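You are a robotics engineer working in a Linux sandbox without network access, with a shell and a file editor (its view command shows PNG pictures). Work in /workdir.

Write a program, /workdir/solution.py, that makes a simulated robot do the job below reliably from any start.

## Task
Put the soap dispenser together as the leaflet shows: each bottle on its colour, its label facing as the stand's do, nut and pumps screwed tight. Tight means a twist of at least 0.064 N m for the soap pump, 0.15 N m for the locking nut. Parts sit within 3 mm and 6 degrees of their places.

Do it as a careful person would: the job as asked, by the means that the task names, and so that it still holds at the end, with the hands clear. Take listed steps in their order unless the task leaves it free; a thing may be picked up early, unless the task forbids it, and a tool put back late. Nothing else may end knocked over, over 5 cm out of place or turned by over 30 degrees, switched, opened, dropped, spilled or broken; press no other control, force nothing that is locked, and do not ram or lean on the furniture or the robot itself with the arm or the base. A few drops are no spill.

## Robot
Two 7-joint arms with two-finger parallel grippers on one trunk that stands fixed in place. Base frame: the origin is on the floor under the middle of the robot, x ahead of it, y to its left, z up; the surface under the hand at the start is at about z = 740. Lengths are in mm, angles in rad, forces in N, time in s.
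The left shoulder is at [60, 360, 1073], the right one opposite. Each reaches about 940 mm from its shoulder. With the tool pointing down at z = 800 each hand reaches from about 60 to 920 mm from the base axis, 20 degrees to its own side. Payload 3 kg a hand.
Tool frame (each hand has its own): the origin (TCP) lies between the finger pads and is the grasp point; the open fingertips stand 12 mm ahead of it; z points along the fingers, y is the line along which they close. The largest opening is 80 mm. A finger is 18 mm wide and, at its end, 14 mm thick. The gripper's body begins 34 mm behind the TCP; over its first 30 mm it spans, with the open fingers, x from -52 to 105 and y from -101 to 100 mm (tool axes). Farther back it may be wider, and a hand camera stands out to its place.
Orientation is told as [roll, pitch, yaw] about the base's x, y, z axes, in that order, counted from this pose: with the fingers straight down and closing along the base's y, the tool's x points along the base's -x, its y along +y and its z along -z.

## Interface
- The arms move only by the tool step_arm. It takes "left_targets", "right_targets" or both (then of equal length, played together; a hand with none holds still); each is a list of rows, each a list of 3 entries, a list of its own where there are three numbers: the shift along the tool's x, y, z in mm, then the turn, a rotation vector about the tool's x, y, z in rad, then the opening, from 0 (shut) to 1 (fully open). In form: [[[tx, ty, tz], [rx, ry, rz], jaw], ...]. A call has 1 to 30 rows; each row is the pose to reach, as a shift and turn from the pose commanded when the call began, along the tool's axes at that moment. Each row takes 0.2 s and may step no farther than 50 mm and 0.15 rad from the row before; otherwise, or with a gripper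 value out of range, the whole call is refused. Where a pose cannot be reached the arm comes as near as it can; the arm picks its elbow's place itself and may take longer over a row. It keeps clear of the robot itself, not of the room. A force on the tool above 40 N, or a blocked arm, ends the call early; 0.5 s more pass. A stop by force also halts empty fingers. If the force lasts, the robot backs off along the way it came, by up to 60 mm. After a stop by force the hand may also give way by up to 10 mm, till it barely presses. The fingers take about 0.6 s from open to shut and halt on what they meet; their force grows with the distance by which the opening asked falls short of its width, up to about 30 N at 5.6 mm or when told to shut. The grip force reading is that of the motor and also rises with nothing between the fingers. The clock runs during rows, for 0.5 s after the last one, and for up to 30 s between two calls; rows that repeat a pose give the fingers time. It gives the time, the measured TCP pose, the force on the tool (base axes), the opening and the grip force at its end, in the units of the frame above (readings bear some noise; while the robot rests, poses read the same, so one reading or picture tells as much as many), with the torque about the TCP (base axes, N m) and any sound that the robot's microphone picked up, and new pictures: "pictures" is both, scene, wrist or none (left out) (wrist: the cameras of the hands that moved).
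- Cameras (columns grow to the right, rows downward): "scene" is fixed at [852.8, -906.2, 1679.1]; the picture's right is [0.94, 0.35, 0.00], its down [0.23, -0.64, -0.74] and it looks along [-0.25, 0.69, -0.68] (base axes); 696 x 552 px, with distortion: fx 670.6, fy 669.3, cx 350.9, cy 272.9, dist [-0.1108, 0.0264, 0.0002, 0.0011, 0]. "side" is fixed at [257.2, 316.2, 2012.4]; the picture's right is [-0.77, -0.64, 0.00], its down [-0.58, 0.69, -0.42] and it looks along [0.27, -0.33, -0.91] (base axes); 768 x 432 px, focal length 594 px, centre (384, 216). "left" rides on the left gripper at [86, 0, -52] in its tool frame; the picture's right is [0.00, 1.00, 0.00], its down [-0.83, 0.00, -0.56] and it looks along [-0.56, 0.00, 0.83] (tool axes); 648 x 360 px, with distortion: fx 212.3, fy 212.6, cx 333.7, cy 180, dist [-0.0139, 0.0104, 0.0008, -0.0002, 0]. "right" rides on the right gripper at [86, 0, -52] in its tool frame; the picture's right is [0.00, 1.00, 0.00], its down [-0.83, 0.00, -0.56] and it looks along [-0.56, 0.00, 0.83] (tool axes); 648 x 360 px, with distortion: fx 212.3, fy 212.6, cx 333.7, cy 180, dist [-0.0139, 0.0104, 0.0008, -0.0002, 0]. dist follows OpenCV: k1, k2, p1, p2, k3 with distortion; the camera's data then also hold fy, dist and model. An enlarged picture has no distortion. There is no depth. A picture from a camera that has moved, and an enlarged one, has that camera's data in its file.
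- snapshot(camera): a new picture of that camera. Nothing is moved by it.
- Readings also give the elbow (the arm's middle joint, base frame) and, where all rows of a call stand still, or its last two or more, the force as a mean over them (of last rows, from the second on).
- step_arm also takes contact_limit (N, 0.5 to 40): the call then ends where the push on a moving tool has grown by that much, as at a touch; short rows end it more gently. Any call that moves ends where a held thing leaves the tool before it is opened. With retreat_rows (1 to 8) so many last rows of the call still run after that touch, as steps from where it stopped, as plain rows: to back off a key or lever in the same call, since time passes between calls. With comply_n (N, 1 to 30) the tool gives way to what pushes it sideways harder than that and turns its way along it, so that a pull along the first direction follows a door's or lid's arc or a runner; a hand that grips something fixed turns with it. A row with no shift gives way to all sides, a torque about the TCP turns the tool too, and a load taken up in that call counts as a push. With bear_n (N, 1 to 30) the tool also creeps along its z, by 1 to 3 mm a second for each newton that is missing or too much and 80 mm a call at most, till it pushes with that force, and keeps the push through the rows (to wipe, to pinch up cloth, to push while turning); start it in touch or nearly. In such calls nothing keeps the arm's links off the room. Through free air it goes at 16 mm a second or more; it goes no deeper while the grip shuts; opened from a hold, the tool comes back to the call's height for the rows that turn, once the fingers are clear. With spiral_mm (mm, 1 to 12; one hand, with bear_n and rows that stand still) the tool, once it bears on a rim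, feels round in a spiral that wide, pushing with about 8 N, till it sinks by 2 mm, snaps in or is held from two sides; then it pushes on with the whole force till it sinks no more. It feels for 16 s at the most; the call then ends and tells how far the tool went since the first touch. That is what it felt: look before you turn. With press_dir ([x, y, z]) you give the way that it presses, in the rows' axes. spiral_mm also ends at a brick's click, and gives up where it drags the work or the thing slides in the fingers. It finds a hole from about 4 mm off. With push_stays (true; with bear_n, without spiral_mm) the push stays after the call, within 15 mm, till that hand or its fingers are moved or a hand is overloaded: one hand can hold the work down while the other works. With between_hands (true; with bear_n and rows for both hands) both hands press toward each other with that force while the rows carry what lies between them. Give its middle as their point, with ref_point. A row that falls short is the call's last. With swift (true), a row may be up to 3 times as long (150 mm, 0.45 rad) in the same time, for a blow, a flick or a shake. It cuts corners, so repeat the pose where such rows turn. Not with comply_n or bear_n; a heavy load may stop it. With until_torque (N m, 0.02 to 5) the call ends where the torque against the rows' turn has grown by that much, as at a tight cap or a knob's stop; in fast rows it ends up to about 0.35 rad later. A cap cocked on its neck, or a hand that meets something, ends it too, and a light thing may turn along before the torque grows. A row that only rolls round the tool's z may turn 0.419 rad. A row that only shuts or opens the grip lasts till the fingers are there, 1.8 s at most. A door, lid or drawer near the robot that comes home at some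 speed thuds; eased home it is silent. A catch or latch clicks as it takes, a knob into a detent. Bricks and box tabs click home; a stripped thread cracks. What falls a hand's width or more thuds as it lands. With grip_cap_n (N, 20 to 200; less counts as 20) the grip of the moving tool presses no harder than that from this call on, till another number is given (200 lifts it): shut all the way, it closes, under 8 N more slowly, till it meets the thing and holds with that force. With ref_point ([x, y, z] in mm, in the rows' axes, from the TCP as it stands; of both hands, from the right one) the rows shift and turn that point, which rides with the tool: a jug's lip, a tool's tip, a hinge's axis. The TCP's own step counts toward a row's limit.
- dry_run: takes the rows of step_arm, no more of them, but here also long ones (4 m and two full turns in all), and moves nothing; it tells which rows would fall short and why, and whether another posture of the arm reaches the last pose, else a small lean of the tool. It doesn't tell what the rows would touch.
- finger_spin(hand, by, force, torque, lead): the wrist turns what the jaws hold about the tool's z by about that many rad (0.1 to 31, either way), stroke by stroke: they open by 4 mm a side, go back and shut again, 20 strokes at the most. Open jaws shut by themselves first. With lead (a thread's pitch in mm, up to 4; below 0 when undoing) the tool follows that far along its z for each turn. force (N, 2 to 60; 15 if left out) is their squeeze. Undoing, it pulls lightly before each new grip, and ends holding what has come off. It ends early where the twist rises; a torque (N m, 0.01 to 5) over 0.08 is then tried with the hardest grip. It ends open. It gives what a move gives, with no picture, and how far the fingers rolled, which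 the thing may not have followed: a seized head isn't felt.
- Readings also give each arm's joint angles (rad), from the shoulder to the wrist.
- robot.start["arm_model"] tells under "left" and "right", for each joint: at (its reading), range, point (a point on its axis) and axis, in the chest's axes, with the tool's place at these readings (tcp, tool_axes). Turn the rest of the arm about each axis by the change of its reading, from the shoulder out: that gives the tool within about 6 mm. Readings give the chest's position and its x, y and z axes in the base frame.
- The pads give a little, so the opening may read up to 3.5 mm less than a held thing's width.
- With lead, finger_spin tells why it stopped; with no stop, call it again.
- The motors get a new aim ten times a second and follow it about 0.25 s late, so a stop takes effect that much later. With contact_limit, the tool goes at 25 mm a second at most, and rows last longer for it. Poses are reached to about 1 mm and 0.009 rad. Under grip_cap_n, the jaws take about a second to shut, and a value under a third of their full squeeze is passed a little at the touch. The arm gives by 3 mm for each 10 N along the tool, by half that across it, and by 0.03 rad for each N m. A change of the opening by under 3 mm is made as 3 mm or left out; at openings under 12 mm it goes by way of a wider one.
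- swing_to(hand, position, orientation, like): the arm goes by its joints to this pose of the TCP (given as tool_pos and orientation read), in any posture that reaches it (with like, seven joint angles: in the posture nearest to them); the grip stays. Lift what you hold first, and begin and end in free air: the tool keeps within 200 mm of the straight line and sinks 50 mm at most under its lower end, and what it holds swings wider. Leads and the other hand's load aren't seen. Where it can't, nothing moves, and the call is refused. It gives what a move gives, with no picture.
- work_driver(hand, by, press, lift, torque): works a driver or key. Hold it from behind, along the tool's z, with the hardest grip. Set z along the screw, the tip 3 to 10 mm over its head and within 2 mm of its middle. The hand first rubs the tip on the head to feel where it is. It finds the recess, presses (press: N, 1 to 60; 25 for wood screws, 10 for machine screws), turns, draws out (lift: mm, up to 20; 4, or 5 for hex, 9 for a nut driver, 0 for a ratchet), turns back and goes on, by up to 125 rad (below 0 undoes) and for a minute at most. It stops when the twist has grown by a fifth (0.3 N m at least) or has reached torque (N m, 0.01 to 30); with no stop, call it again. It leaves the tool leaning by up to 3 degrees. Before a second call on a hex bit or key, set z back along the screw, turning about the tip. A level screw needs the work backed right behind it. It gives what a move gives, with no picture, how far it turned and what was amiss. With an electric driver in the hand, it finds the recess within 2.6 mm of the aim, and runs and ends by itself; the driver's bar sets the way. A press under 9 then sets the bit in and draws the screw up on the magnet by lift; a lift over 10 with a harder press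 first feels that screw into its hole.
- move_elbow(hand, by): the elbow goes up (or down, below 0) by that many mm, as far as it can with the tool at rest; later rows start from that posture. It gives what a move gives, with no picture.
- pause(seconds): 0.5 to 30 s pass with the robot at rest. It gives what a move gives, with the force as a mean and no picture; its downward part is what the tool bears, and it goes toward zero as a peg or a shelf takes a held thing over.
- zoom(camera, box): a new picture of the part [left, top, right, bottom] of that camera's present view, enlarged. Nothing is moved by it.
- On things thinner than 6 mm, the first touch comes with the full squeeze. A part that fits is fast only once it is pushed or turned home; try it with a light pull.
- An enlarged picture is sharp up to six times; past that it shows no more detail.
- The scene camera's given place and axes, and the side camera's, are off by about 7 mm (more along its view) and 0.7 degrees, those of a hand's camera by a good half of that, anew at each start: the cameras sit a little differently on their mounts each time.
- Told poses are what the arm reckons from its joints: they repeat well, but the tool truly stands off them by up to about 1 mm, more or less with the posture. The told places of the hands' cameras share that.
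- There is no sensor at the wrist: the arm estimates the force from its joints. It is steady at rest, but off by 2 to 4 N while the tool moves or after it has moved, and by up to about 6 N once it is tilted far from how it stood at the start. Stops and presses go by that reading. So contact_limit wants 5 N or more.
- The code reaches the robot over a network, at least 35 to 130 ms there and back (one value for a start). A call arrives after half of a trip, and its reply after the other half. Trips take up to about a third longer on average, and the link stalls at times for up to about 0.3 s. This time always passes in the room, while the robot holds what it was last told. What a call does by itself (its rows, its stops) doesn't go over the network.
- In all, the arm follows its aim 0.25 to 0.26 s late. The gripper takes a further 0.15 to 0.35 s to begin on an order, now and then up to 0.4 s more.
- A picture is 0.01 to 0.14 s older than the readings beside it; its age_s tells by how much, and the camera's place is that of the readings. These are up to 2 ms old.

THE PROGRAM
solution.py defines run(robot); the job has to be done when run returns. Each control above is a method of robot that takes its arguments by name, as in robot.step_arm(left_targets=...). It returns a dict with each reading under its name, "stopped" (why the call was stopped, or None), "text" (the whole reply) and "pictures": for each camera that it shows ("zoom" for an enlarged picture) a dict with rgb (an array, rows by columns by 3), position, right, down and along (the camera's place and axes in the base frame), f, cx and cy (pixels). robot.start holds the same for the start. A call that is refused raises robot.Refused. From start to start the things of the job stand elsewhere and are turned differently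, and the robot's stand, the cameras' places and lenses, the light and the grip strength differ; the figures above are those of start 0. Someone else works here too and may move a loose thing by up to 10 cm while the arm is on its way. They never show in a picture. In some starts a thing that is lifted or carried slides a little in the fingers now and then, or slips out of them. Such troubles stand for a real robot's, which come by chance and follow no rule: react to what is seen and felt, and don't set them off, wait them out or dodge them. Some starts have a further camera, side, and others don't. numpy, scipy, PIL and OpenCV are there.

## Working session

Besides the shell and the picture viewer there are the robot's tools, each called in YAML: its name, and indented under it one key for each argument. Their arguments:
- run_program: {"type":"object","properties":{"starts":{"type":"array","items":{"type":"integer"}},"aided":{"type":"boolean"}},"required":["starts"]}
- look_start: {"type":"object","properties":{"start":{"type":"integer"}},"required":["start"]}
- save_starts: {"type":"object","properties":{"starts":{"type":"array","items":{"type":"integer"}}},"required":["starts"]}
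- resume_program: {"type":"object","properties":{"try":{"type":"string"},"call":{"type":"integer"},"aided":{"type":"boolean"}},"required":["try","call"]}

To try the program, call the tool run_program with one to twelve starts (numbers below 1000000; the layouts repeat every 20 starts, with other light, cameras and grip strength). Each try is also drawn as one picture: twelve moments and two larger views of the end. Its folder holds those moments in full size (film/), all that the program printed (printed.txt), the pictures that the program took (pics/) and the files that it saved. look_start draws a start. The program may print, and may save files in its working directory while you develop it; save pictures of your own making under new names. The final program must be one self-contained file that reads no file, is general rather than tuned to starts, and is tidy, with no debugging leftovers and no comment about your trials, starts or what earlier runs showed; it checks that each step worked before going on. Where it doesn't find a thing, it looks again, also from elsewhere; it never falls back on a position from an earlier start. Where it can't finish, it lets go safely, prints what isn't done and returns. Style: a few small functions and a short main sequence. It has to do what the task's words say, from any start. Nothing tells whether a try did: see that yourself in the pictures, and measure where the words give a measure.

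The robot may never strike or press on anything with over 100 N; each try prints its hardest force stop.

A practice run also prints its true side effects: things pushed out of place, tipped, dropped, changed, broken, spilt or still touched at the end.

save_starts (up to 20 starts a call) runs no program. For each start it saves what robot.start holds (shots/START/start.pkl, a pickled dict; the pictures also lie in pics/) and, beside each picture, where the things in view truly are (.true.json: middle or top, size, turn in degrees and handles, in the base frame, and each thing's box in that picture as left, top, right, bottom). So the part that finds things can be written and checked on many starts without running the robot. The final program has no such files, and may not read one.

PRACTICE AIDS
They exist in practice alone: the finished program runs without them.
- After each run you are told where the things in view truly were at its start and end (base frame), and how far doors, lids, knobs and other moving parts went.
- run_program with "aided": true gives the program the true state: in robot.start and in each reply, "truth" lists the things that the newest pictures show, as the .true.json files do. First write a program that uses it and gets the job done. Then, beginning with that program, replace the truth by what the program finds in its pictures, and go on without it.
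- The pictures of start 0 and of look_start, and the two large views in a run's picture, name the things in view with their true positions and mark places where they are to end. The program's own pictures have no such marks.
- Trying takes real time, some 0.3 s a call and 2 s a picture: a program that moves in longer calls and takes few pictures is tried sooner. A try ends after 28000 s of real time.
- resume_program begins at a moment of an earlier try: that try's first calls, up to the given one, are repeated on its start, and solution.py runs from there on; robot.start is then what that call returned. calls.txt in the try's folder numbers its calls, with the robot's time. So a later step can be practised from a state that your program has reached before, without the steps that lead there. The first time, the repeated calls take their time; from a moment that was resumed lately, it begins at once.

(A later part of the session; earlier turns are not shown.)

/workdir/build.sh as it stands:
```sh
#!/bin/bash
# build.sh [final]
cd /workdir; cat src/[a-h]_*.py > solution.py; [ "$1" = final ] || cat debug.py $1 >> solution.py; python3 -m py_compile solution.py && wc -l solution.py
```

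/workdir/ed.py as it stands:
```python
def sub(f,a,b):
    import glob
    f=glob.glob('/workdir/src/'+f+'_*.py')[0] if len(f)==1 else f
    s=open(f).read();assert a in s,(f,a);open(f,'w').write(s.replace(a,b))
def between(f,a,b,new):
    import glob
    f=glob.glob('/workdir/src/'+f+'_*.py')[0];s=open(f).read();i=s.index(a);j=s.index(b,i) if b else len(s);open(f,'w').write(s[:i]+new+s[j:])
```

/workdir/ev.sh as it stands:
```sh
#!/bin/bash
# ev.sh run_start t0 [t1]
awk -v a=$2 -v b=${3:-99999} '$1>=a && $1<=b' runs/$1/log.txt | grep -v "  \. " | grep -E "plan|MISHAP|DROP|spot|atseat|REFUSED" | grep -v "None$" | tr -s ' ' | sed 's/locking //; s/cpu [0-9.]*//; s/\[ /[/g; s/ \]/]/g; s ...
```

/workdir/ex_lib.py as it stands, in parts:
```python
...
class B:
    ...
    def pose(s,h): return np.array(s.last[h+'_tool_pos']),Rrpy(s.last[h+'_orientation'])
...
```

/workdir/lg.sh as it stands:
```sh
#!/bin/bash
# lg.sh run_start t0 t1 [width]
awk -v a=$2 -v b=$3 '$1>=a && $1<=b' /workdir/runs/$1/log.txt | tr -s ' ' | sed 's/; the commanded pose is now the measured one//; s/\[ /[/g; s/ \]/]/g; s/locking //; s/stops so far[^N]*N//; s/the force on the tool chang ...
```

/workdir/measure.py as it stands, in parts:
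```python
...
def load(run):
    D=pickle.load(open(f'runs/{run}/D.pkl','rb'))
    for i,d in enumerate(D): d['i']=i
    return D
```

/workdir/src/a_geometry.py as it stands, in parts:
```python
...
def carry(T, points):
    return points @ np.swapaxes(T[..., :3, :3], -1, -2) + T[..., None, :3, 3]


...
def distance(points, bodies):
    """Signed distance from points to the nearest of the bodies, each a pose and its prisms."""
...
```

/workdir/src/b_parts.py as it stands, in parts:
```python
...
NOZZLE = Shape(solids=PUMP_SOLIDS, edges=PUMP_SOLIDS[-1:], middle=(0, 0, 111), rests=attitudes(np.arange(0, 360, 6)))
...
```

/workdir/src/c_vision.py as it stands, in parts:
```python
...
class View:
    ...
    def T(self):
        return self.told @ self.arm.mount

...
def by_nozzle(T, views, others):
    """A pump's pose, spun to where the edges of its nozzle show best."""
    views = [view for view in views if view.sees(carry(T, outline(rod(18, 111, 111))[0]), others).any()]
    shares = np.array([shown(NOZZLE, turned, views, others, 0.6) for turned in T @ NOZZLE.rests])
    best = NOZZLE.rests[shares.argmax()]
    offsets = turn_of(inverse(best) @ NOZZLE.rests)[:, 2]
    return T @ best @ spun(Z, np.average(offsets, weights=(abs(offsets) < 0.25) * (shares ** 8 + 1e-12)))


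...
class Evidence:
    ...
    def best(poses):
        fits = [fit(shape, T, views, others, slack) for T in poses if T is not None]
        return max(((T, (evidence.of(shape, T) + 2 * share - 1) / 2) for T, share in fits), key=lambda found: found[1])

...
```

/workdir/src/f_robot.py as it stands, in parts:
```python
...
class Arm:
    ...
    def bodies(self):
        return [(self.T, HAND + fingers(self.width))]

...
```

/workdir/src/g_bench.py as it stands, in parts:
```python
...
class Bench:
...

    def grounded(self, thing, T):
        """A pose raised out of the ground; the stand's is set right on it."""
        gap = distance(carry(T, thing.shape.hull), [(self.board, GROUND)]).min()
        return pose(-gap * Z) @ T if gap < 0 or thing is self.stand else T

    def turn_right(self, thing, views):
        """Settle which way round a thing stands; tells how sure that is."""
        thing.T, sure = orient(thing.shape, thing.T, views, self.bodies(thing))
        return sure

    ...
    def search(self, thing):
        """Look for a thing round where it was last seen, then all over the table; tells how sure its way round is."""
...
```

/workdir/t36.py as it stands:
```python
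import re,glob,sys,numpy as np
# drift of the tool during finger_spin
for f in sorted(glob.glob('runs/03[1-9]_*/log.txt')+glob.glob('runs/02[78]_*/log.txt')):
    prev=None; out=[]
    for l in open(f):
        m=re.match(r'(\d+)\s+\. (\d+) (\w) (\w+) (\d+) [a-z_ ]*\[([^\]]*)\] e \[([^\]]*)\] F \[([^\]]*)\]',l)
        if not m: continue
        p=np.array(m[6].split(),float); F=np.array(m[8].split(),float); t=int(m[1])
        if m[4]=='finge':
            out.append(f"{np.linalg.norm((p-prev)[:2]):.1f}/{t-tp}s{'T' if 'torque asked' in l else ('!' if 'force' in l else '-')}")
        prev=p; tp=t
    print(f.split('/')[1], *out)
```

```bash
cd /workdir && cat > e.py <<'E'
from ed import *
sub('c','''    """A pump's pose, spun to where the edges of its nozzle show best."""''','''    """A pump's pose, spun to where the edges of its nozzle show best; in doubt it stays about as it is."""''')
sub('c','NOZZLE.rests[shares.argmax()]','NOZZLE.rests[np.argmax(shares + 0.04 * (NOZZLE.rests[:, 0, 0] > 0.97))]')
between('g','    def grounded','    def turn_right','''    def grounded(self, thing, T):
        """A pose raised out of the ground, or set down on it if it is just over it with nothing in between."""
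        hull, (ground, *others) = carry(T, thing.shape.hull), self.bodies(thing)
        gap = distance(hull, [ground]).min()
        floats = gap < 12 and distance(hull - np.outer((gap / 2, gap), Z)[:, None], others).min() > -1
        return pose(-gap * Z) @ T if gap < 0 or floats or thing is self.stand else T

''')
E
python3 e.py; python3 - <<'E'
import re,glob,numpy as np,collections
# how high above the ground do the fits put things?
D=collections.defaultdict(list)
for f in glob.glob('/workdir/runs/03[1345]_*/log.txt'):
    for l in open(f):
        m=re.search(r'spot (leaflet|locking bar) True \S+ \[([^\]]*)\]',l)
        if m: D[m[1]].append(float(m[2].split()[2]))
        m=re.search(r'refit close_in (locking bar|locking nut) v \[\d+, \d+\] share \S+ \[([^\]]*)\] tilt(\d+)',l)
        if m and float(m[2].split()[2])<800: D['re'+m[1]].append(float(m[2].split()[2]))
for k,v in D.items(): print(k,sorted(collections.Counter(np.round(v).astype(int).tolist()).items()))
E
```

```text
leaflet [(756, 43), (757, 5)]
locking bar [(755, 2), (766, 56), (767, 1), (769, 1), (770, 2)]
relocking bar [(755, 2), (756, 5), (766, 36), (767, 19), (768, 3), (769, 1), (770, 1)]
relocking nut [(748, 28), (749, 2), (750, 4), (752, 5), (753, 15), (754, 2), (758, 2), (759, 43), (760, 9), (761, 1), (762, 2), (763, 3), (764, 1), (765, 4), (767, 1), (768, 5), (769, 2), (772, 1)]
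```

```bash
cd /workdir && timeout 550 python3 mock.py 8 9 10 11 2>&1 | cut -c1-250; ./build.sh; rm -rf bak/src_036; cp -r src bak/src_036
```

```text
9 pu:l41/16 ye:r42/16 bl:l42/0 gr:l42/0 ba:l52/0 nu:l24/46| pu:l30/35| pu:r30/15| pu:l30/45|  sim643 pics101 cpu9
8 nu:r24/2* ye:l42/0 bl:l42/0 gr:r42/0 ba:l52/0 nu:r24/0| pu:r30/0| pu:r41/30 pu:r30/35| pu:r48/30 pu:r30/45|  sim679 pics113 cpu11
10 ye:l42/0 bl:l42/0 gr:l42/0 ba:r52/0 nu:l24/35| pu:r41/30 pu:r30/15| pu:r41/30 pu:r30/45| pu:r41/4 pu:r30/35|  sim687 pics113 cpu10
11 pu:l41/15 pu:r30/6* ye:l42/0 bl:l42/26 bl:l42/0 gr:l42/0 ba:l52/0 nu:r24/20| pu:l30/0 pu:l30/25| pu:r30/45| pu:l30/45|  sim748 pics119 cpu13
1720 solution.py
```

run_program:
  starts: [80,81,82,83,84,85,86,87,88,89,90,91]

```text
start 80: the program ran to its end; ended at 779 s after 564 calls; force stops 0; side effects: none; picture: runs/036_start80/film.png
truly, at the start (base frame, mm): yellow dispenser bottle middle [670.0, 245.0, 811.0], turned 125.0 degrees; blue dispenser bottle middle [376.0, -123.0, 761.0], turned 19.0 degrees; green dispenser bottle middle [746.0, 110.0, 811.0], turned -130.0 degrees; locking bar middle [535.0, -40.0, 758.0], turned -90.0 degrees; soap pump middle [769.0, -301.0, 754.0], turned 60.0 degrees; soap pump middle [662.0, -229.0, 812.0], turned -143.0 degrees; soap pump middle [604.0, -302.0, 764.0], turned 58.0 degrees; locking nut middle [461.0, -271.0, 748.0], turned 126.0 degrees; dispenser stand middle [655.0, -40.0, 813.0], turned -90.0 degrees; dispenser work board middle [625.0, -40.0, 784.0], turned -90.0 degrees; soap dispenser leaflet middle [891.0, -16.0, 873.0], turned -91.0 degrees
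truly, at the end (base frame, mm): yellow dispenser bottle middle [655.0, 22.0, 821.0], turned -92.0 degrees; blue dispenser bottle middle [654.0, -40.0, 821.0], turned -92.0 degrees; green dispenser bottle middle [654.0, -102.0, 821.0], turned -92.0 degrees; locking bar middle [655.0, -41.0, 857.0], turned -90.0 degrees; soap pump middle [651.0, -102.0, 850.0], turned -90.0 degrees; soap pump middle [651.0, 21.0, 850.0], turned -84.0 degrees; soap pump middle [651.0, -40.0, 850.0], turned -91.0 degrees; locking nut middle [654.0, -158.0, 873.0], turned 66.0 degrees
truly, parts that move: iron heat dial turns from 0 (shut) to 270 (open) degrees: 0 at the start, 0 to 0 on the way, 0 at the end
The dispenser is assembled.
t 779.3 calls 564 mishaps 2

start 81: the program ran to its end; ended at 872 s after 603 calls; force stops 0; side effects: none; picture: runs/036_start81/film.png
truly, at the start (base frame, mm): yellow dispenser bottle middle [754.0, 143.0, 811.0], turned 128.0 degrees; blue dispenser bottle middle [696.0, 482.0, 761.0], turned -168.0 degrees; green dispenser bottle middle [875.0, 344.0, 763.0], turned -107.0 degrees; locking bar middle [535.0, 110.0, 758.0], turned -90.0 degrees; soap pump middle [762.0, -188.0, 764.0], turned -160.0 degrees; soap pump middle [617.0, -182.0, 764.0], turned -119.0 degrees; soap pump middle [400.0, -48.0, 753.0], turned 35.0 degrees; locking nut middle [482.0, -172.0, 759.0], turned -168.0 degrees; dispenser work board middle [625.0, 110.0, 784.0], turned -90.0 degrees; dispenser stand middle [655.0, 110.0, 813.0], turned -90.0 degrees
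truly, at the end (base frame, mm): yellow dispenser bottle middle [655.0, 172.0, 821.0], turned -92.0 degrees; blue dispenser bottle middle [655.0, 110.0, 821.0], turned -92.0 degrees; green dispenser bottle middle [655.0, 48.0, 821.0], turned -92.0 degrees; locking bar middle [655.0, 111.0, 857.0], turned -90.0 degrees; soap pump middle [651.0, 110.0, 850.0], turned -87.0 degrees; soap pump middle [651.0, 48.0, 850.0], turned -91.0 degrees; soap pump middle [651.0, 172.0, 850.0], turned -92.0 degrees; locking nut middle [654.0, -8.0, 873.0], turned -153.0 degrees
truly, parts that move: iron heat dial turns from 0 (shut) to 270 (open) degrees: 0 at the start, 0 to 0 on the way, 0 at the end
The dispenser is assembled.
t 872.1 calls 603 mishaps 1

start 82: the program ran to its end; ended at 838 s after 560 calls; force stops 0; side effects: none; picture: runs/036_start82/film.png
truly, at the start (base frame, mm): yellow dispenser bottle middle [647.0, 180.0, 811.0], turned 117.0 degrees; blue dispenser bottle middle [776.0, 494.0, 761.0], turned 11.0 degrees; green dispenser bottle middle [837.0, 266.0, 811.0], turned 103.0 degrees; locking bar middle [631.0, -21.0, 758.0], turned -92.0 degrees; soap pump middle [748.0, -182.0, 753.0], turned -1.0 degrees; soap pump middle [750.0, -46.0, 764.0], turned 77.0 degrees; soap pump middle [819.0, -207.0, 753.0], turned -93.0 degrees; locking nut middle [827.0, 103.0, 759.0], turned -127.0 degrees; dispenser stand middle [755.0, 110.0, 813.0], turned -90.0 degrees; dispenser work board middle [725.0, 110.0, 784.0], turned -90.0 degrees
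truly, at the end (base frame, mm): yellow dispenser bottle middle [755.0, 172.0, 821.0], turned -92.0 degrees; blue dispenser bottle middle [755.0, 110.0, 821.0], turned -92.0 degrees; green dispenser bottle middle [755.0, 48.0, 821.0], turned -92.0 degrees; locking bar middle [754.0, 111.0, 857.0], turned -90.0 degrees; soap pump middle [751.0, 48.0, 850.0], turned -91.0 degrees; soap pump middle [751.0, 172.0, 850.0], turned -84.0 degrees; soap pump middle [751.0, 109.0, 850.0], turned -79.0 degrees; locking nut middle [755.0, -8.0, 873.0], turned 142.0 degrees
The dispenser is assembled.
t 837.9 calls 560 mishaps 1

start 83: the program ran to its end; ended at 666 s after 481 calls; force stops 0; side effects: none; picture: runs/036_start83/film.png
truly, at the start (base frame, mm): yellow dispenser bottle middle [588.0, 155.0, 811.0], turned -14.0 degrees; blue dispenser bottle middle [479.0, 165.0, 811.0], turned 177.0 degrees; green dispenser bottle middle [754.0, 146.0, 811.0], turned -66.0 degrees; locking bar middle [535.0, -90.0, 758.0], turned -90.0 degrees; soap pump middle [463.0, -233.0, 755.0], turned -179.0 degrees; soap pump middle [571.0, -381.0, 755.0], turned -9.0 degrees; soap pump middle [723.0, -1.0, 764.0], turned 132.0 degrees; locking nut middle [490.0, -338.0, 759.0], turned -5.0 degrees; dispenser work board middle [625.0, -90.0, 784.0], turned -90.0 degrees; dispenser stand middle [655.0, -90.0, 813.0], turned -90.0 degrees; soap dispenser leaflet middle [895.0, -90.0, 873.0], turned -90.0 degrees
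truly, at the end (base frame, mm): yellow dispenser bottle middle [655.0, -28.0, 821.0], turned -92.0 degrees; blue dispenser bottle middle [655.0, -90.0, 821.0], turned -92.0 degrees; green dispenser bottle middle [654.0, -152.0, 821.0], turned -92.0 degrees; locking bar middle [654.0, -89.0, 857.0], turned -90.0 degrees; soap pump middle [651.0, -152.0, 850.0], turned -92.0 degrees; soap pump middle [651.0, -28.0, 850.0], turned -91.0 degrees; soap pump middle [651.0, -90.0, 850.0], turned -87.0 degrees; locking nut middle [654.0, -208.0, 873.0], turned -19.0 degrees
The dispenser is assembled.
t 665.7 calls 481 mishaps 0

start 84: the program ran to its end; ended at 734 s after 504 calls; force stops 0; side effects: none; picture: runs/036_start84/film.png
truly, at the start (base frame, mm): yellow dispenser bottle middle [659.0, 220.0, 811.0], turned 171.0 degrees; blue dispenser bottle middle [657.0, 152.0, 811.0], turned -110.0 degrees; green dispenser bottle middle [748.0, 226.0, 811.0], turned -83.0 degrees; locking bar middle [535.0, -40.0, 758.0], turned -90.0 degrees; soap pump middle [482.0, -263.0, 764.0], turned 99.0 degrees; soap pump middle [696.0, -211.0, 764.0], turned 89.0 degrees; soap pump middle [725.0, -323.0, 754.0], turned 39.0 degrees; locking nut middle [642.0, -323.0, 759.0], turned -112.0 degrees; dispenser stand middle [655.0, -40.0, 813.0], turned -90.0 degrees; dispenser work board middle [625.0, -40.0, 784.0], turned -90.0 degrees
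truly, at the end (base frame, mm): yellow dispenser bottle middle [655.0, 22.0, 821.0], turned -92.0 degrees; blue dispenser bottle middle [655.0, -40.0, 821.0], turned -92.0 degrees; green dispenser bottle middle [655.0, -102.0, 821.0], turned -92.0 degrees; locking bar middle [654.0, -40.0, 857.0], turned -90.0 degrees; soap pump middle [651.0, 22.0, 850.0], turned -92.0 degrees; soap pump middle [651.0, -102.0, 850.0], turned -94.0 degrees; soap pump middle [651.0, -40.0, 850.0], turned -87.0 degrees; locking nut middle [655.0, -158.0, 873.0], turned -93.0 degrees
truly, parts that move: iron heat dial turns from 0 (shut) to 270 (open) degrees: 0 at the start, 0 to 0 on the way, 0 at the end
The dispenser is assembled.
t 734.4 calls 504 mishaps 0

start 85: the program ran to its end; ended at 999 s after 702 calls; force stops 0; side effects: none; picture: runs/036_start85/film.png
truly, at the start (base frame, mm): yellow dispenser bottle middle [670.0, 379.0, 761.0], turned 103.0 degrees; blue dispenser bottle middle [521.0, 288.0, 811.0], turned 83.0 degrees; green dispenser bottle middle [651.0, 294.0, 811.0], turned -17.0 degrees; locking bar middle [513.0, -20.0, 758.0], turned -70.0 degrees; soap pump middle [617.0, -266.0, 764.0], turned -112.0 degrees; soap pump middle [493.0, -247.0, 764.0], turned 157.0 degrees; soap pump middle [787.0, -284.0, 753.0], turned -47.0 degrees; locking nut middle [460.0, -187.0, 748.0], turned -168.0 degrees; dispenser work board middle [625.0, 10.0, 784.0], turned -90.0 degrees; dispenser stand middle [655.0, 10.0, 813.0], turned -90.0 degrees
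truly, at the end (base frame, mm): yellow dispenser bottle middle [655.0, 72.0, 821.0], turned -92.0 degrees; blue dispenser bottle middle [654.0, 10.0, 821.0], turned -92.0 degrees; green dispenser bottle middle [654.0, -52.0, 821.0], turned -92.0 degrees; locking bar middle [654.0, 10.0, 857.0], turned -90.0 degrees; soap pump middle [651.0, -53.0, 850.0], turned -83.0 degrees; soap pump middle [651.0, 72.0, 850.0], turned -89.0 degrees; soap pump middle [651.0, 10.0, 850.0], turned -90.0 degrees; locking nut middle [654.0, -108.0, 873.0], turned -112.0 degrees
The dispenser is assembled.
t 998.7 calls 702 mishaps 5

start 86: the program ran to its end; ended at 752 s after 538 calls; force stops 0; side effects: none; picture: runs/036_start86/film.png
truly, at the start (base frame, mm): yellow dispenser bottle middle [486.0, 229.0, 811.0], turned -170.0 degrees; blue dispenser bottle middle [382.0, 57.0, 761.0], turned 66.0 degrees; green dispenser bottle middle [753.0, 211.0, 811.0], turned -145.0 degrees; locking bar middle [535.0, 10.0, 758.0], turned -90.0 degrees; soap pump middle [724.0, -148.0, 764.0], turned 108.0 degrees; soap pump middle [575.0, -227.0, 812.0], turned -157.0 degrees; soap pump middle [464.0, -258.0, 764.0], turned 127.0 degrees; locking nut middle [464.0, -96.0, 754.0], turned -171.0 degrees; dispenser work board middle [625.0, 10.0, 784.0], turned -90.0 degrees; dispenser stand middle [655.0, 10.0, 813.0], turned -90.0 degrees
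truly, at the end (base frame, mm): yellow dispenser bottle middle [655.0, 72.0, 821.0], turned -92.0 degrees; blue dispenser bottle middle [655.0, 10.0, 821.0], turned -92.0 degrees; green dispenser bottle middle [654.0, -52.0, 821.0], turned -92.0 degrees; locking bar middle [656.0, 10.0, 857.0], turned -90.0 degrees; soap pump middle [651.0, -52.0, 850.0], turned -98.0 degrees; soap pump middle [651.0, 10.0, 850.0], turned -89.0 degrees; soap pump middle [651.0, 72.0, 850.0], turned -86.0 degrees; locking nut middle [654.0, -108.0, 873.0], turned -51.0 degrees
truly, parts that move: iron heat dial turns from 0 (shut) to 270 (open) degrees: 0 at the start, 0 to 0 on the way, 0 at the end
The dispenser is assembled.
t 752.4 calls 538 mishaps 2

start 87: the program ran to its end; ended at 781 s after 513 calls; force stops 0; side effects: none; picture: runs/036_start87/film.png
truly, at the start (base frame, mm): yellow dispenser bottle middle [638.0, 361.0, 811.0], turned 51.0 degrees; blue dispenser bottle middle [815.0, 396.0, 811.0], turned -38.0 degrees; green dispenser bottle middle [526.0, 337.0, 811.0], turned 47.0 degrees; locking bar middle [585.0, 110.0, 758.0], turned -90.0 degrees; soap pump middle [772.0, -81.0, 812.0], turned 166.0 degrees; soap pump middle [489.0, 3.0, 752.0], turned 157.0 degrees; soap pump middle [747.0, -171.0, 764.0], turned -103.0 degrees; locking nut middle [790.0, 13.0, 759.0], turned -172.0 degrees; dispenser work board middle [675.0, 110.0, 784.0], turned -90.0 degrees; dispenser stand middle [705.0, 110.0, 813.0], turned -90.0 degrees
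truly, at the end (base frame, mm): yellow dispenser bottle middle [705.0, 171.0, 821.0], turned -92.0 degrees; blue dispenser bottle middle [705.0, 109.0, 821.0], turned -92.0 degrees; green dispenser bottle middle [705.0, 47.0, 821.0], turned -92.0 degrees; locking bar middle [705.0, 109.0, 857.0], turned -90.0 degrees; soap pump middle [701.0, 171.0, 850.0], turned -81.0 degrees; soap pump middle [701.0, 110.0, 850.0], turned -93.0 degrees; soap pump middle [701.0, 48.0, 850.0], turned -91.0 degrees; locking nut middle [705.0, -9.0, 873.0], turned -161.0 degrees
truly, parts that move: iron heat dial turns from 0 (shut) to 270 (open) degrees: 0 at the start, 0 to 0 on the way, 0 at the end
The dispenser is assembled.
t 780.6 calls 513 mishaps 0

start 88: the program ran to its end; ended at 1109 s after 795 calls; force stops 0; side effects: none; picture: runs/036_start88/film.png
truly, at the start (base frame, mm): yellow dispenser bottle middle [561.0, 248.0, 811.0], turned -1.0 degrees; blue dispenser bottle middle [671.0, 241.0, 811.0], turned 94.0 degrees; green dispenser bottle middle [521.0, 180.0, 811.0], turned 112.0 degrees; locking bar middle [506.0, -82.0, 758.0], turned 116.0 degrees; soap pump middle [812.0, -142.0, 754.0], turned 57.0 degrees; soap pump middle [581.0, -328.0, 764.0], turned 110.0 degrees; soap pump middle [629.0, -238.0, 812.0], turned 11.0 degrees; locking nut middle [788.0, -283.0, 748.0], turned 49.0 degrees; dispenser work board middle [625.0, -40.0, 784.0], turned -90.0 degrees; dispenser stand middle [655.0, -40.0, 813.0], turned -90.0 degrees
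truly, at the end (base frame, mm): yellow dispenser bottle middle [653.0, 22.0, 821.0], turned -94.0 degrees; blue dispenser bottle middle [650.0, -40.0, 821.0], turned -94.0 degrees; green dispenser bottle middle [648.0, -102.0, 821.0], turned -94.0 degrees; locking bar middle [649.0, -39.0, 857.0], turned 88.0 degrees; soap pump middle [644.0, -102.0, 850.0], turned -94.0 degrees; soap pump middle [647.0, -40.0, 850.0], turned -90.0 degrees; soap pump middle [649.0, 22.0, 850.0], turned -88.0 degrees; locking nut middle [645.0, -158.0, 873.0], turned -143.0 degrees
truly, parts that move: iron heat dial turns from 0 (shut) to 270 (open) degrees: 0 at the start, 0 to 0 on the way, 0 at the end
The dispenser is assembled.
t 1109.3 calls 795 mishaps 7

start 89: the program ran to its end; ended at 894 s after 613 calls; force stops 0; side effects: none; picture: runs/036_start89/film.png
truly, at the start (base frame, mm): yellow dispenser bottle middle [388.0, 152.0, 761.0], turned 104.0 degrees; blue dispenser bottle middle [670.0, 309.0, 811.0], turned 50.0 degrees; green dispenser bottle middle [697.0, 239.0, 811.0], turned -30.0 degrees; locking bar middle [535.0, 60.0, 758.0], turned -90.0 degrees; soap pump middle [657.0, -334.0, 753.0], turned -105.0 degrees; soap pump middle [569.0, -330.0, 753.0], turned -112.0 degrees; soap pump middle [780.0, 121.0, 756.0], turned 7.0 degrees; locking nut middle [464.0, -166.0, 752.0], turned -84.0 degrees; dispenser work board middle [625.0, 60.0, 784.0], turned -90.0 degrees; dispenser stand middle [655.0, 60.0, 813.0], turned -90.0 degrees
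truly, at the end (base frame, mm): yellow dispenser bottle middle [656.0, 121.0, 821.0], turned -90.0 degrees; blue dispenser bottle middle [655.0, 60.0, 821.0], turned -92.0 degrees; green dispenser bottle middle [654.0, -2.0, 821.0], turned -92.0 degrees; locking bar middle [655.0, 60.0, 857.0], turned -90.0 degrees; soap pump middle [651.0, 60.0, 850.0], turned -94.0 degrees; soap pump middle [652.0, 121.0, 850.0], turned -84.0 degrees; soap pump middle [651.0, -2.0, 850.0], turned -91.0 degrees; locking nut middle [654.0, -58.0, 873.0], turned 66.0 degrees
truly, parts that move: iron heat dial turns from 0 (shut) to 270 (open) degrees: 0 at the start, 0 to 0 on the way, 0 at the end
The dispenser is assembled.
t 893.8 calls 613 mishaps 3

start 90: the program ran to its end; ended at 764 s after 536 calls; force stops 0; side effects: none; picture: runs/036_start90/film.png
truly, at the start (base frame, mm): yellow dispenser bottle middle [506.0, 333.0, 811.0], turned -121.0 degrees; blue dispenser bottle middle [661.0, 337.0, 811.0], turned -161.0 degrees; green dispenser bottle middle [737.0, 321.0, 811.0], turned -154.0 degrees; locking bar middle [513.0, 106.0, 758.0], turned 75.0 degrees; soap pump middle [764.0, -231.0, 756.0], turned 94.0 degrees; soap pump middle [612.0, -215.0, 764.0], turned -110.0 degrees; soap pump middle [695.0, -197.0, 764.0], turned 77.0 degrees; locking nut middle [464.0, -140.0, 754.0], turned 136.0 degrees; dispenser work board middle [625.0, 60.0, 784.0], turned -90.0 degrees; dispenser stand middle [655.0, 60.0, 813.0], turned -90.0 degrees; soap dispenser leaflet middle [895.0, 60.0, 873.0], turned -90.0 degrees
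truly, at the end (base frame, mm): yellow dispenser bottle middle [655.0, 122.0, 821.0], turned -92.0 degrees; blue dispenser bottle middle [654.0, 60.0, 821.0], turned -92.0 degrees; green dispenser bottle middle [654.0, -2.0, 821.0], turned -92.0 degrees; locking bar middle [654.0, 61.0, 857.0], turned 90.0 degrees; soap pump middle [651.0, -2.0, 850.0], turned -92.0 degrees; soap pump middle [651.0, 122.0, 850.0], turned -90.0 degrees; soap pump middle [651.0, 60.0, 850.0], turned -95.0 degrees; locking nut middle [654.0, -58.0, 873.0], turned 163.0 degrees
truly, parts that move: iron heat dial turns from 0 (shut) to 270 (open) degrees: 0 at the start, 0 to 0 on the way, 0 at the end
The dispenser is assembled.
t 763.8 calls 536 mishaps 1

start 91: the program ran to its end; ended at 796 s after 563 calls; force stops 0; side effects: none; picture: runs/036_start91/film.png
truly, at the start (base frame, mm): yellow dispenser bottle middle [592.0, 375.0, 811.0], turned -6.0 degrees; blue dispenser bottle middle [750.0, 497.0, 761.0], turned 139.0 degrees; green dispenser bottle middle [751.0, 237.0, 811.0], turned -96.0 degrees; locking bar middle [505.0, 136.0, 758.0], turned -113.0 degrees; soap pump middle [484.0, -29.0, 764.0], turned 44.0 degrees; soap pump middle [753.0, 59.0, 764.0], turned 163.0 degrees; soap pump middle [757.0, -80.0, 774.0], turned -4.0 degrees; locking nut middle [665.0, -149.0, 759.0], turned -154.0 degrees; dispenser stand middle [655.0, 110.0, 813.0], turned -90.0 degrees; dispenser work board middle [625.0, 110.0, 784.0], turned -90.0 degrees; soap dispenser leaflet middle [904.0, 45.0, 873.0], turned -90.0 degrees
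truly, at the end (base frame, mm): yellow dispenser bottle middle [653.0, 171.0, 821.0], turned -92.0 degrees; blue dispenser bottle middle [653.0, 109.0, 821.0], turned -92.0 degrees; green dispenser bottle middle [653.0, 47.0, 821.0], turned -92.0 degrees; locking bar middle [654.0, 110.0, 857.0], turned -90.0 degrees; soap pump middle [650.0, 171.0, 850.0], turned -85.0 degrees; soap pump middle [650.0, 109.0, 850.0], turned -91.0 degrees; soap pump middle [650.0, 47.0, 850.0], turned -93.0 degrees; locking nut middle [653.0, -9.0, 873.0], turned -140.0 degrees
truly, parts that move: iron heat dial turns from 0 (shut) to 270 (open) degrees: 0 at the start, 0 to 0 on the way, 0 at the end
The dispenser is assembled.
t 795.7 calls 563 mishaps 2
```

```bash
cd /workdir; grep -H MISHAP runs/036*/log.txt | sed 's/runs.036_start//; s/.log.txt//; s/MISHAP//; s/; the comm.*//; s/stopped.*held/held/' | tr '\n' '|'; echo; grep "check_stand" runs/036_start88/log.txt | tr -s ' ' | cut -c1-120 | awk 'NR>10' | sed 's/refit check_stand stand//'| head -30
```

```text
80:387  the pump isn't where it was|80:441  the pump isn't where it was|81:203  the blue bottle isn't where it was|82:616  the pump isn't where it was|85:222  held thing left the tool|85:322  the locking nut isn't where it was|85:365  held thing left the tool|85:424  the locking nut isn't where it was|85:464  held thing left the tool|86:152  held thing left the tool|86:558  the pump isn't where it was|88:160  held thing left the tool|88:314  held thing left the tool|88:354  held thing left the tool|88:565  the pump isn't where it was|88:601  held thing left the tool|88:660  the pump isn't to be seen|88:976  the pump isn't where it was|89:144  the yellow bottle isn't where it was|89:365  held thing left the tool|89:418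  held thing left the tool|90:84  held thing left the tool|91:147  the pump isn't where it was|91:322  the locking nut isn't where it was|
283  v [106] share 0.71 [655. -39.7 761.6] tilt0 yaw-0 d[0. 0. 0.] r[-0. 0. 0.] 
292  v [109] share 0.74 [655.5 -40.5 761.6] tilt0 yaw0 d[ 0.5 -0.8 -0. ] r[ 0. -0. 0.4] 
406  v [137] share 0.56 [655.5 -40.5 761.6] tilt0 yaw0 d[0. 0. 0.] r[-0. -0. -0.] 
408  v [139] share 0.57 [655.5 -40.5 761.6] tilt0 yaw0 d[0. 0. 0.] r[-0. -0. -0.] 
418  v [142] share 0.53 [655.5 -40.5 761.6] tilt0 yaw0 d[0. 0. 0.] r[-0. -0. -0.] 
561  v [147] share 0.68 [653.9 -40.4 761.6] tilt0 yaw-0 d[-0.4 1.6 0. ] r[ 0. 0. -0.6] 
762  v [242] share 0.75 [651.2 -39. 761.6] tilt0 yaw-3 d[ 1.5 0.1 -0.2] r[-0.1 0. -0.3] 
763  v [244] share 0.71 [650.6 -39.4 761.6] tilt0 yaw-2 d[-0.5 -0.5 0. ] r[ 0. -0. 0.4] 
776  v [247] share 0.74 [650.6 -39.2 761.6] tilt0 yaw-2 d[-0. 0.2 0. ] r[ 0. -0. -0.1] 
827  v [252] share 0.64 [650.1 -39.7 761.6] tilt0 yaw-2 d[-1.2 0. -0. ] r[-0. 0. -0.1] 
883  v [262] share 0.55 [650.1 -39.7 761.6] tilt0 yaw-2 d[0. 0. 0.] r[-0. -0. -0.] 
885  v [264] share 0.67 [650.1 -39.6 761.6] tilt0 yaw-2 d[-0. 0.2 -0. ] r[-0. -0. 0.3] 
897  v [267] share 0.64 [649.5 -39.6 761.6] tilt0 yaw-3 d[-0.6 -0.1 0. ] r[ 0. -0. -1.] 
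943  v [272] share 0.65 [649.7 -39.9 761.6] tilt0 yaw-3 d[-0.7 0.4 0. ] r[ 0. -0. 0.3] 
1027  v [292] share 0.64 [650. -39.6 761.6] tilt0 yaw-2 d[ 0.3 0.2 -0. ] r[-0. 0. 0.7] 
1028  v [294] share 0.6 [650. -39. 761.6] tilt0 yaw-2 d[ 0. 0.6 -0. ] r[ 0. -0. -0.1] 
1036  v [296] share 0.59 [650.8 -39.8 761.6] tilt0 yaw-2 d[ 0.8 -0.8 0. ] r[ 0. -0. -0.4] 
1058  v [299] share 0.56 [650.1 -41.3 761.6] tilt0 yaw-2 d[-0.7 -1.5 -0. ] r[-0. -0. 0.2] 
1106  v [304] share 0.66 [649.9 -40.1 761.6] tilt0 yaw-3 d[ 0.2 -0.5 0. ] r[ 0. 0. -0.4] 
```

```bash
cd /workdir && ./ev.sh 036_start88 561 760; ./lg.sh 036_start88 590 603 180; grep " finge " runs/036_start88/log.txt | tr -s ' ' | cut -c1-170; python3 t36.py | grep -E "^03[56]"
```

```text
561 plan pump fit 24  right w30 tilt1>0 off[0. 0. 0. 0. 0. 0.] cost 5.8 to [654.2 21.6 883.] tilt0 yaw90
565 MISHAP the pump isn't where it was
582 spot pump True 0.35 [631.1 -157.1 783.8] tilt69 yaw101 
582 plan pump stage 35  right w5 tilt11>15 off[0.8 9. -0.3 8. -0.6 -8.] cost 21.5 to [415. 0.3 754.8] tilt90 yaw177
601 MISHAP stopped in row 4 (right hand): the held thing left the tool
620 spot pump False -0.1 [590.4 -124.1 934.9] tilt67 yaw97 
620 atseat pump False 0.3
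660 spot pump False -0.09 [590.4 -124.1 934.9] tilt67 yaw97 
660 MISHAP the pump isn't to be seen
677 spot stand True 0.2 [649.6 -39.1 761.8] tilt0 yaw-2 
699 spot pump True 0.5 [622.3 -176.3 786.7] tilt127 yaw-71 
699 plan pump stage 37  right w5 tilt8>45 off[0. 0. 0. 0. 0. 0.] cost 11.8 to [414.8 -119.7 754.8] tilt90 yaw-23
736 plan pump fit 24  left w30 tilt22>65 off[0. 0. 0. 0. 0. 0.] cost 7.1 to [652. 22.7 883.3] tilt0 yaw28
590 . 401 r swing 0 [620.1 -194.9 952.2] e [-0.1 -0.2 0.1] F [-1.8 0.9 -1.] Tz 0.04 w 31.0 g0 j7 -1.5
590 refit close_in pump v [159] share 0.6 [630.9 -156.2 785.9] tilt67 yaw110 d[-0.2 0.9 2.1] r[2. -0.1 -0.1] 
593 . 403 r step_ 13 [620.1 -193.5 823.4] e [0.1 0. -0.1] F [-1.5 2. 0.3] Tz 0.04 w 31.0 g0 j7 -1.5
593 refit close_in pump v [159, 160] share 0.4 [631.1 -157.8 787.4] tilt66 yaw109 d[0.2 -1.6 1.6] r[0.7 0.1 -0.3] 
594 . 405 r step_ 1 [620.1 -194.8 823.5] e [0.1 0.2 0.] F [-0.6 1.1 -0.4] Tz 0.0 w 31.0 g0 j7 -1.6
596 . 406 r step_ 9 contact_limit [620.2 -194.5 779.4] e [0.2 0.5 -0.2] F [-0.7 0. -0.5] Tz 0.02 w 31.0 g0 j7 -1.6
598 . 407 r step_ 1 [620.2 -194.5 779.3] e [0.2 0.5 -0.3] F [-0.4 0.2 -0.6] Tz 0.02 w 3.3 g32 j7 -1.6
598 . 408 r step_ 1 [620. -194.8 788.1] e [0. 0.2 -0.5] F [-0.6 2.1 -0.7] Tz -0.11 w 3.3 g32 j7 -1.6
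600 . 409 r step_ 3 [619.4 -194.8 824.2] e [-0.6 0.2 -0.4] F [-0.3 0.3 -1.8] Tz 0.06 w 3.3 g32 j7 -1.6
601 . 410 r step_ 5 [593.8 -161.3 927.1] e [8.8 -11.3 -35.4] F [-0.7 -0.9 -1.2] Tz 0.04 w 0.0 g25 j7 -1.4 stopped in row 4 (right hand): the held thing left the tool
601 MISHAP stopped in row 4 (right hand): the held thing left the tool
602 . 411 r step_ 1 [593.9 -161.3 927.2] e [0.1 0. 0.1] F [-0.8 -0.4 -0.4] Tz 0.02 w 0.0 g25 j7 -1.5
603 . 412 r step_ 1 [593.9 -161.2 927.2] e [0.1 0.1 0.1] F [-0.9 -0.4 -0.3] Tz 0.02 w 9.9 g0 j7 -1.5
516 . 363 r finge 0 [ 654.6 -158.6 878.8] e [0. 0. 0.] F [-1.4 1.2 0.1] Tz 0.13 w 37.0 g0 j7 0.4 fingers rolled: 3.142 strokes: 2
530 . 365 r finge 0 [ 655.3 -159.3 877.5] e [0. 0. 0.] F [-0.9 -0.6 -1.3] Tz 0.09 w 38.0 g0 j7 0.7 fingers rolled: 0.192 strokes: 2 stopped: the twist at the wrist rose t
543 . 367 r finge 0 [ 655.3 -159.5 877.5] e [0. 0. 0.] F [-0.6 0.7 -0.4] Tz 0.13 w 36.0 g0 j7 0.7 fingers rolled: 0.017 strokes: 2 stopped: the twist at the wrist rose to
556 . 369 r finge 0 [ 655. -160. 877.5] e [0. 0. 0.] F [-0.1 0.7 -0.4] Tz 0.11 w 36.0 g0 j7 0.7 fingers rolled: 0.017 strokes: 2 stopped: the twist at the wrist rose to t
035_start1 0.1/12sT 0.1/13sT
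035_start11
035_start12 0.2/12sT 0.3/13sT
035_start14 0.0/13sT 0.2/13sT
035_start15
035_start19 0.2/12sT 0.3/13sT
035_start2 0.6/14sT 1.1/13sT
035_start22 0.2/21s- 0.3/12sT 0.2/13sT 0.1/13sT
035_start4 0.4/16sT 0.1/12sT
035_start7 0.1/13sT 0.0/12sT
035_start8 0.4/14sT 1.2/15sT
035_start9 0.4/13sT 0.2/12sT
036_start80 0.4/14sT 0.2/14sT
036_start81 0.2/13sT 0.0/12sT
036_start82 0.1/14sT 0.1/12sT
036_start83 0.3/13sT 1.1/13sT
036_start84 1.7/11s- 0.1/16sT 0.1/13sT 0.1/8s-
036_start85 0.2/14sT 0.3/12sT
036_start86 0.2/13sT 0.2/12sT
036_start87 0.7/9s- 0.3/14sT 0.5/13sT 0.9/8s-
036_start88 0.9/11s- 0.8/13sT 0.2/13sT 1.5/12sT
036_start89 0.9/16sT 0.1/13sT
036_start90 0.1/13sT 0.1/12sT
036_start91 0.1/13sT 0.3/12sT
```

```bash
cd /workdir && cat stress.py; python3 - <<'E'
import pickle,numpy as np
F=pickle.load(open('/workdir/found.pkl','rb'))
mid=[(0,0,0),(0,0,15),(0,0,15),(0,0,50),(0,0,50),(0,0,50),(0,0,7.5)]+[(0,0,85)]*3
for k in range(20):
    L=F[k];s=L[0][:3,3]
    print(k,s[:2].round().astype(int).tolist(),*['%d,%d'%tuple((T[:3,:3]@m+T[:3,3]-s)[:2])+('' if T[2,2]>.9 else '_') for T,m in zip(L[2:],mid[2:])])
E
```

```text
import mock,sys
from mock import *
def make(k,kind):
    rg=np.random.default_rng(k);L=F[k%20];W.update(o='',L=L,pics=0);r=Robot(k%20);b=Bench(r);b.take_stock()
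    n={'n':4,'b':rg.integers(0,3),'p':rg.integers(5,8),'r':3}[kind]
    for p in b.loose[:n]: p.T=b.seat(p);b.join(p)
    p=b.loose[0];a,c=p.middle,b.seat(p)[:3,3]
    while 1:
        at=a+(c-a)*rg.random()+rg.normal(0,60,3)
        tilt={'n':rg.choice([0,90,180,180]),'b':rg.choice([0,90,90]),'p':rg.choice([90]),'r':0}[kind]
        T=pose(at)@attitudes(rg.uniform(0,360),tilt,rg.choice([0,90,180,270]) if kind!='p' else rg.uniform(-120,120))[0]@pose(np.negative(p.shape.middle))
        H=carry(T,p.shape.hull);on=distance(H*(1,1,0)+745*Z,[(b.board,GROUND[1:])])
        if on.min()<1 and on.max()>0: continue
        T[2,3]+=(BOARD if on.max()<=0 else TABLE)-H[:,2].min()
        if distance(carry(T,balls(p.shape.solids)[:,:3]),b.bodies(p)[1:]).min()>4 and carry(T,p.shape.hull)[:,0].max()<b.leaflet.T[0,3] and distance(carry(T,p.shape.hull),b.bodies(p)[1:]).min()>1: break
    p.T=T;return b,p,tilt
def one(k):
    b,p,tilt=make(k,sys.argv[1]);o=f'{k} t{tilt} {(p.middle-b.board[:3,3]).round().astype(int).tolist()} x{b.board[0,3]:.0f}';mock.screw=lambda *a:True
    def step():
        if 'get at' in W['o']: raise Mishap('x')
        return install(b,p)
    try: persist(p.name,9,step);return None if len(W['o'])<45 and 'PUSH' not in W['o'] else o+W['o'].replace(' SEARCH','')
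    except Mishap: return o+W['o'].replace(' SEARCH','?').split(' MISHAP')[0][:160]+' FAIL'
if __name__=='__main__':
    from multiprocessing import Pool
    K=range(int(sys.argv[2])) if len(sys.argv)==3 else map(int,sys.argv[3:])
    for o in Pool(2).map(one,K,1):
        if o: print(o)
0 [655, -40] -120,0 14,285 -269,-79_ 91,150 -193,-231 135,-277_ -30,-278_ 8,-190
1 [655, 110] -120,0 99,32 43,362_ 210,236_ -173,-282 -237,-178_ 100,-271_ -60,-276_
2 [756, 110] -123,-130 -107,70 23,374_ 82,156 72,-6 -10,-318_ 20,-165_ 37,-318_
3 [656, -91] -120,0 -67,245 -176,255 98,236 -165,-248 -89,-317_ -195,-169_ 90,105_
4 [655, -41] -120,0 5,260 2,192 93,266 -13,-283 82,-306_ 67,-174_ -146,-221_
5 [655, 10] -142,-30 16,360_ -134,278 -3,284 -194,-197 -148,-234_ -61,-263_ 111,-310_
6 [655, 10] -120,0 -169,219 -263,49_ 98,201 -190,-106_ 94,-152_ -168,-254_ -79,-242
7 [706, 110] -120,0 -66,251 110,286 -179,227 85,-97 -201,-84_ 16,-272_ 66,-193
8 [656, -40] -149,-41 -94,288 16,281 -134,220 133,-243 177,-119_ -26,-194 -47,-282_
9 [655, 59] -120,0 -257,95_ 15,249 42,180 -190,-225_ 133,35_ -110,-378_ -24,-384_
10 [655, 60] -142,46 -149,273 5,277 82,261 -189,-199_ 65,-265_ 134,-283_ -67,-263_
11 [656, 110] -150,25 -63,265 93,378_ 96,127 10,-259 108,-26_ -154,-160_ 121,-205_
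12 [705, -40] -120,0 -171,233 105,57 -24,275 -1,-263 -165,-225_ 31,-179_ -90,-261_
13 [655, 60] -120,0 -96,355_ -133,214 98,240 -196,-113 -194,23_ -114,-338_ 193,-353_
14 [656, 60] -94,-37 -65,243 -100,172 109,280 -173,-91 105,-113_ 10,-273_ 127,-307_
15 [655, 10] -105,21 66,242 95,137 2,367_ -192,-278_ 35,-345_ -44,-272_ 115,-307_
16 [755, 11] -120,0 -258,223_ -32,247 84,272 75,-119 -125,-304_ -217,-127_ -80,-324_
17 [655, 9] -89,6 -55,227 -141,247 77,-42 -176,-44 117,-148_ -158,-196_ 12,-270_
18 [655, 61] -120,0 -45,202 -169,175 90,141 -199,-107 83,-260_ 0,-241 77,-178_
19 [706, 60] -120,0 -277,177_ -152,237 -34,263 -239,174_ 73,13_ -188,-305_ 11,-254_
```

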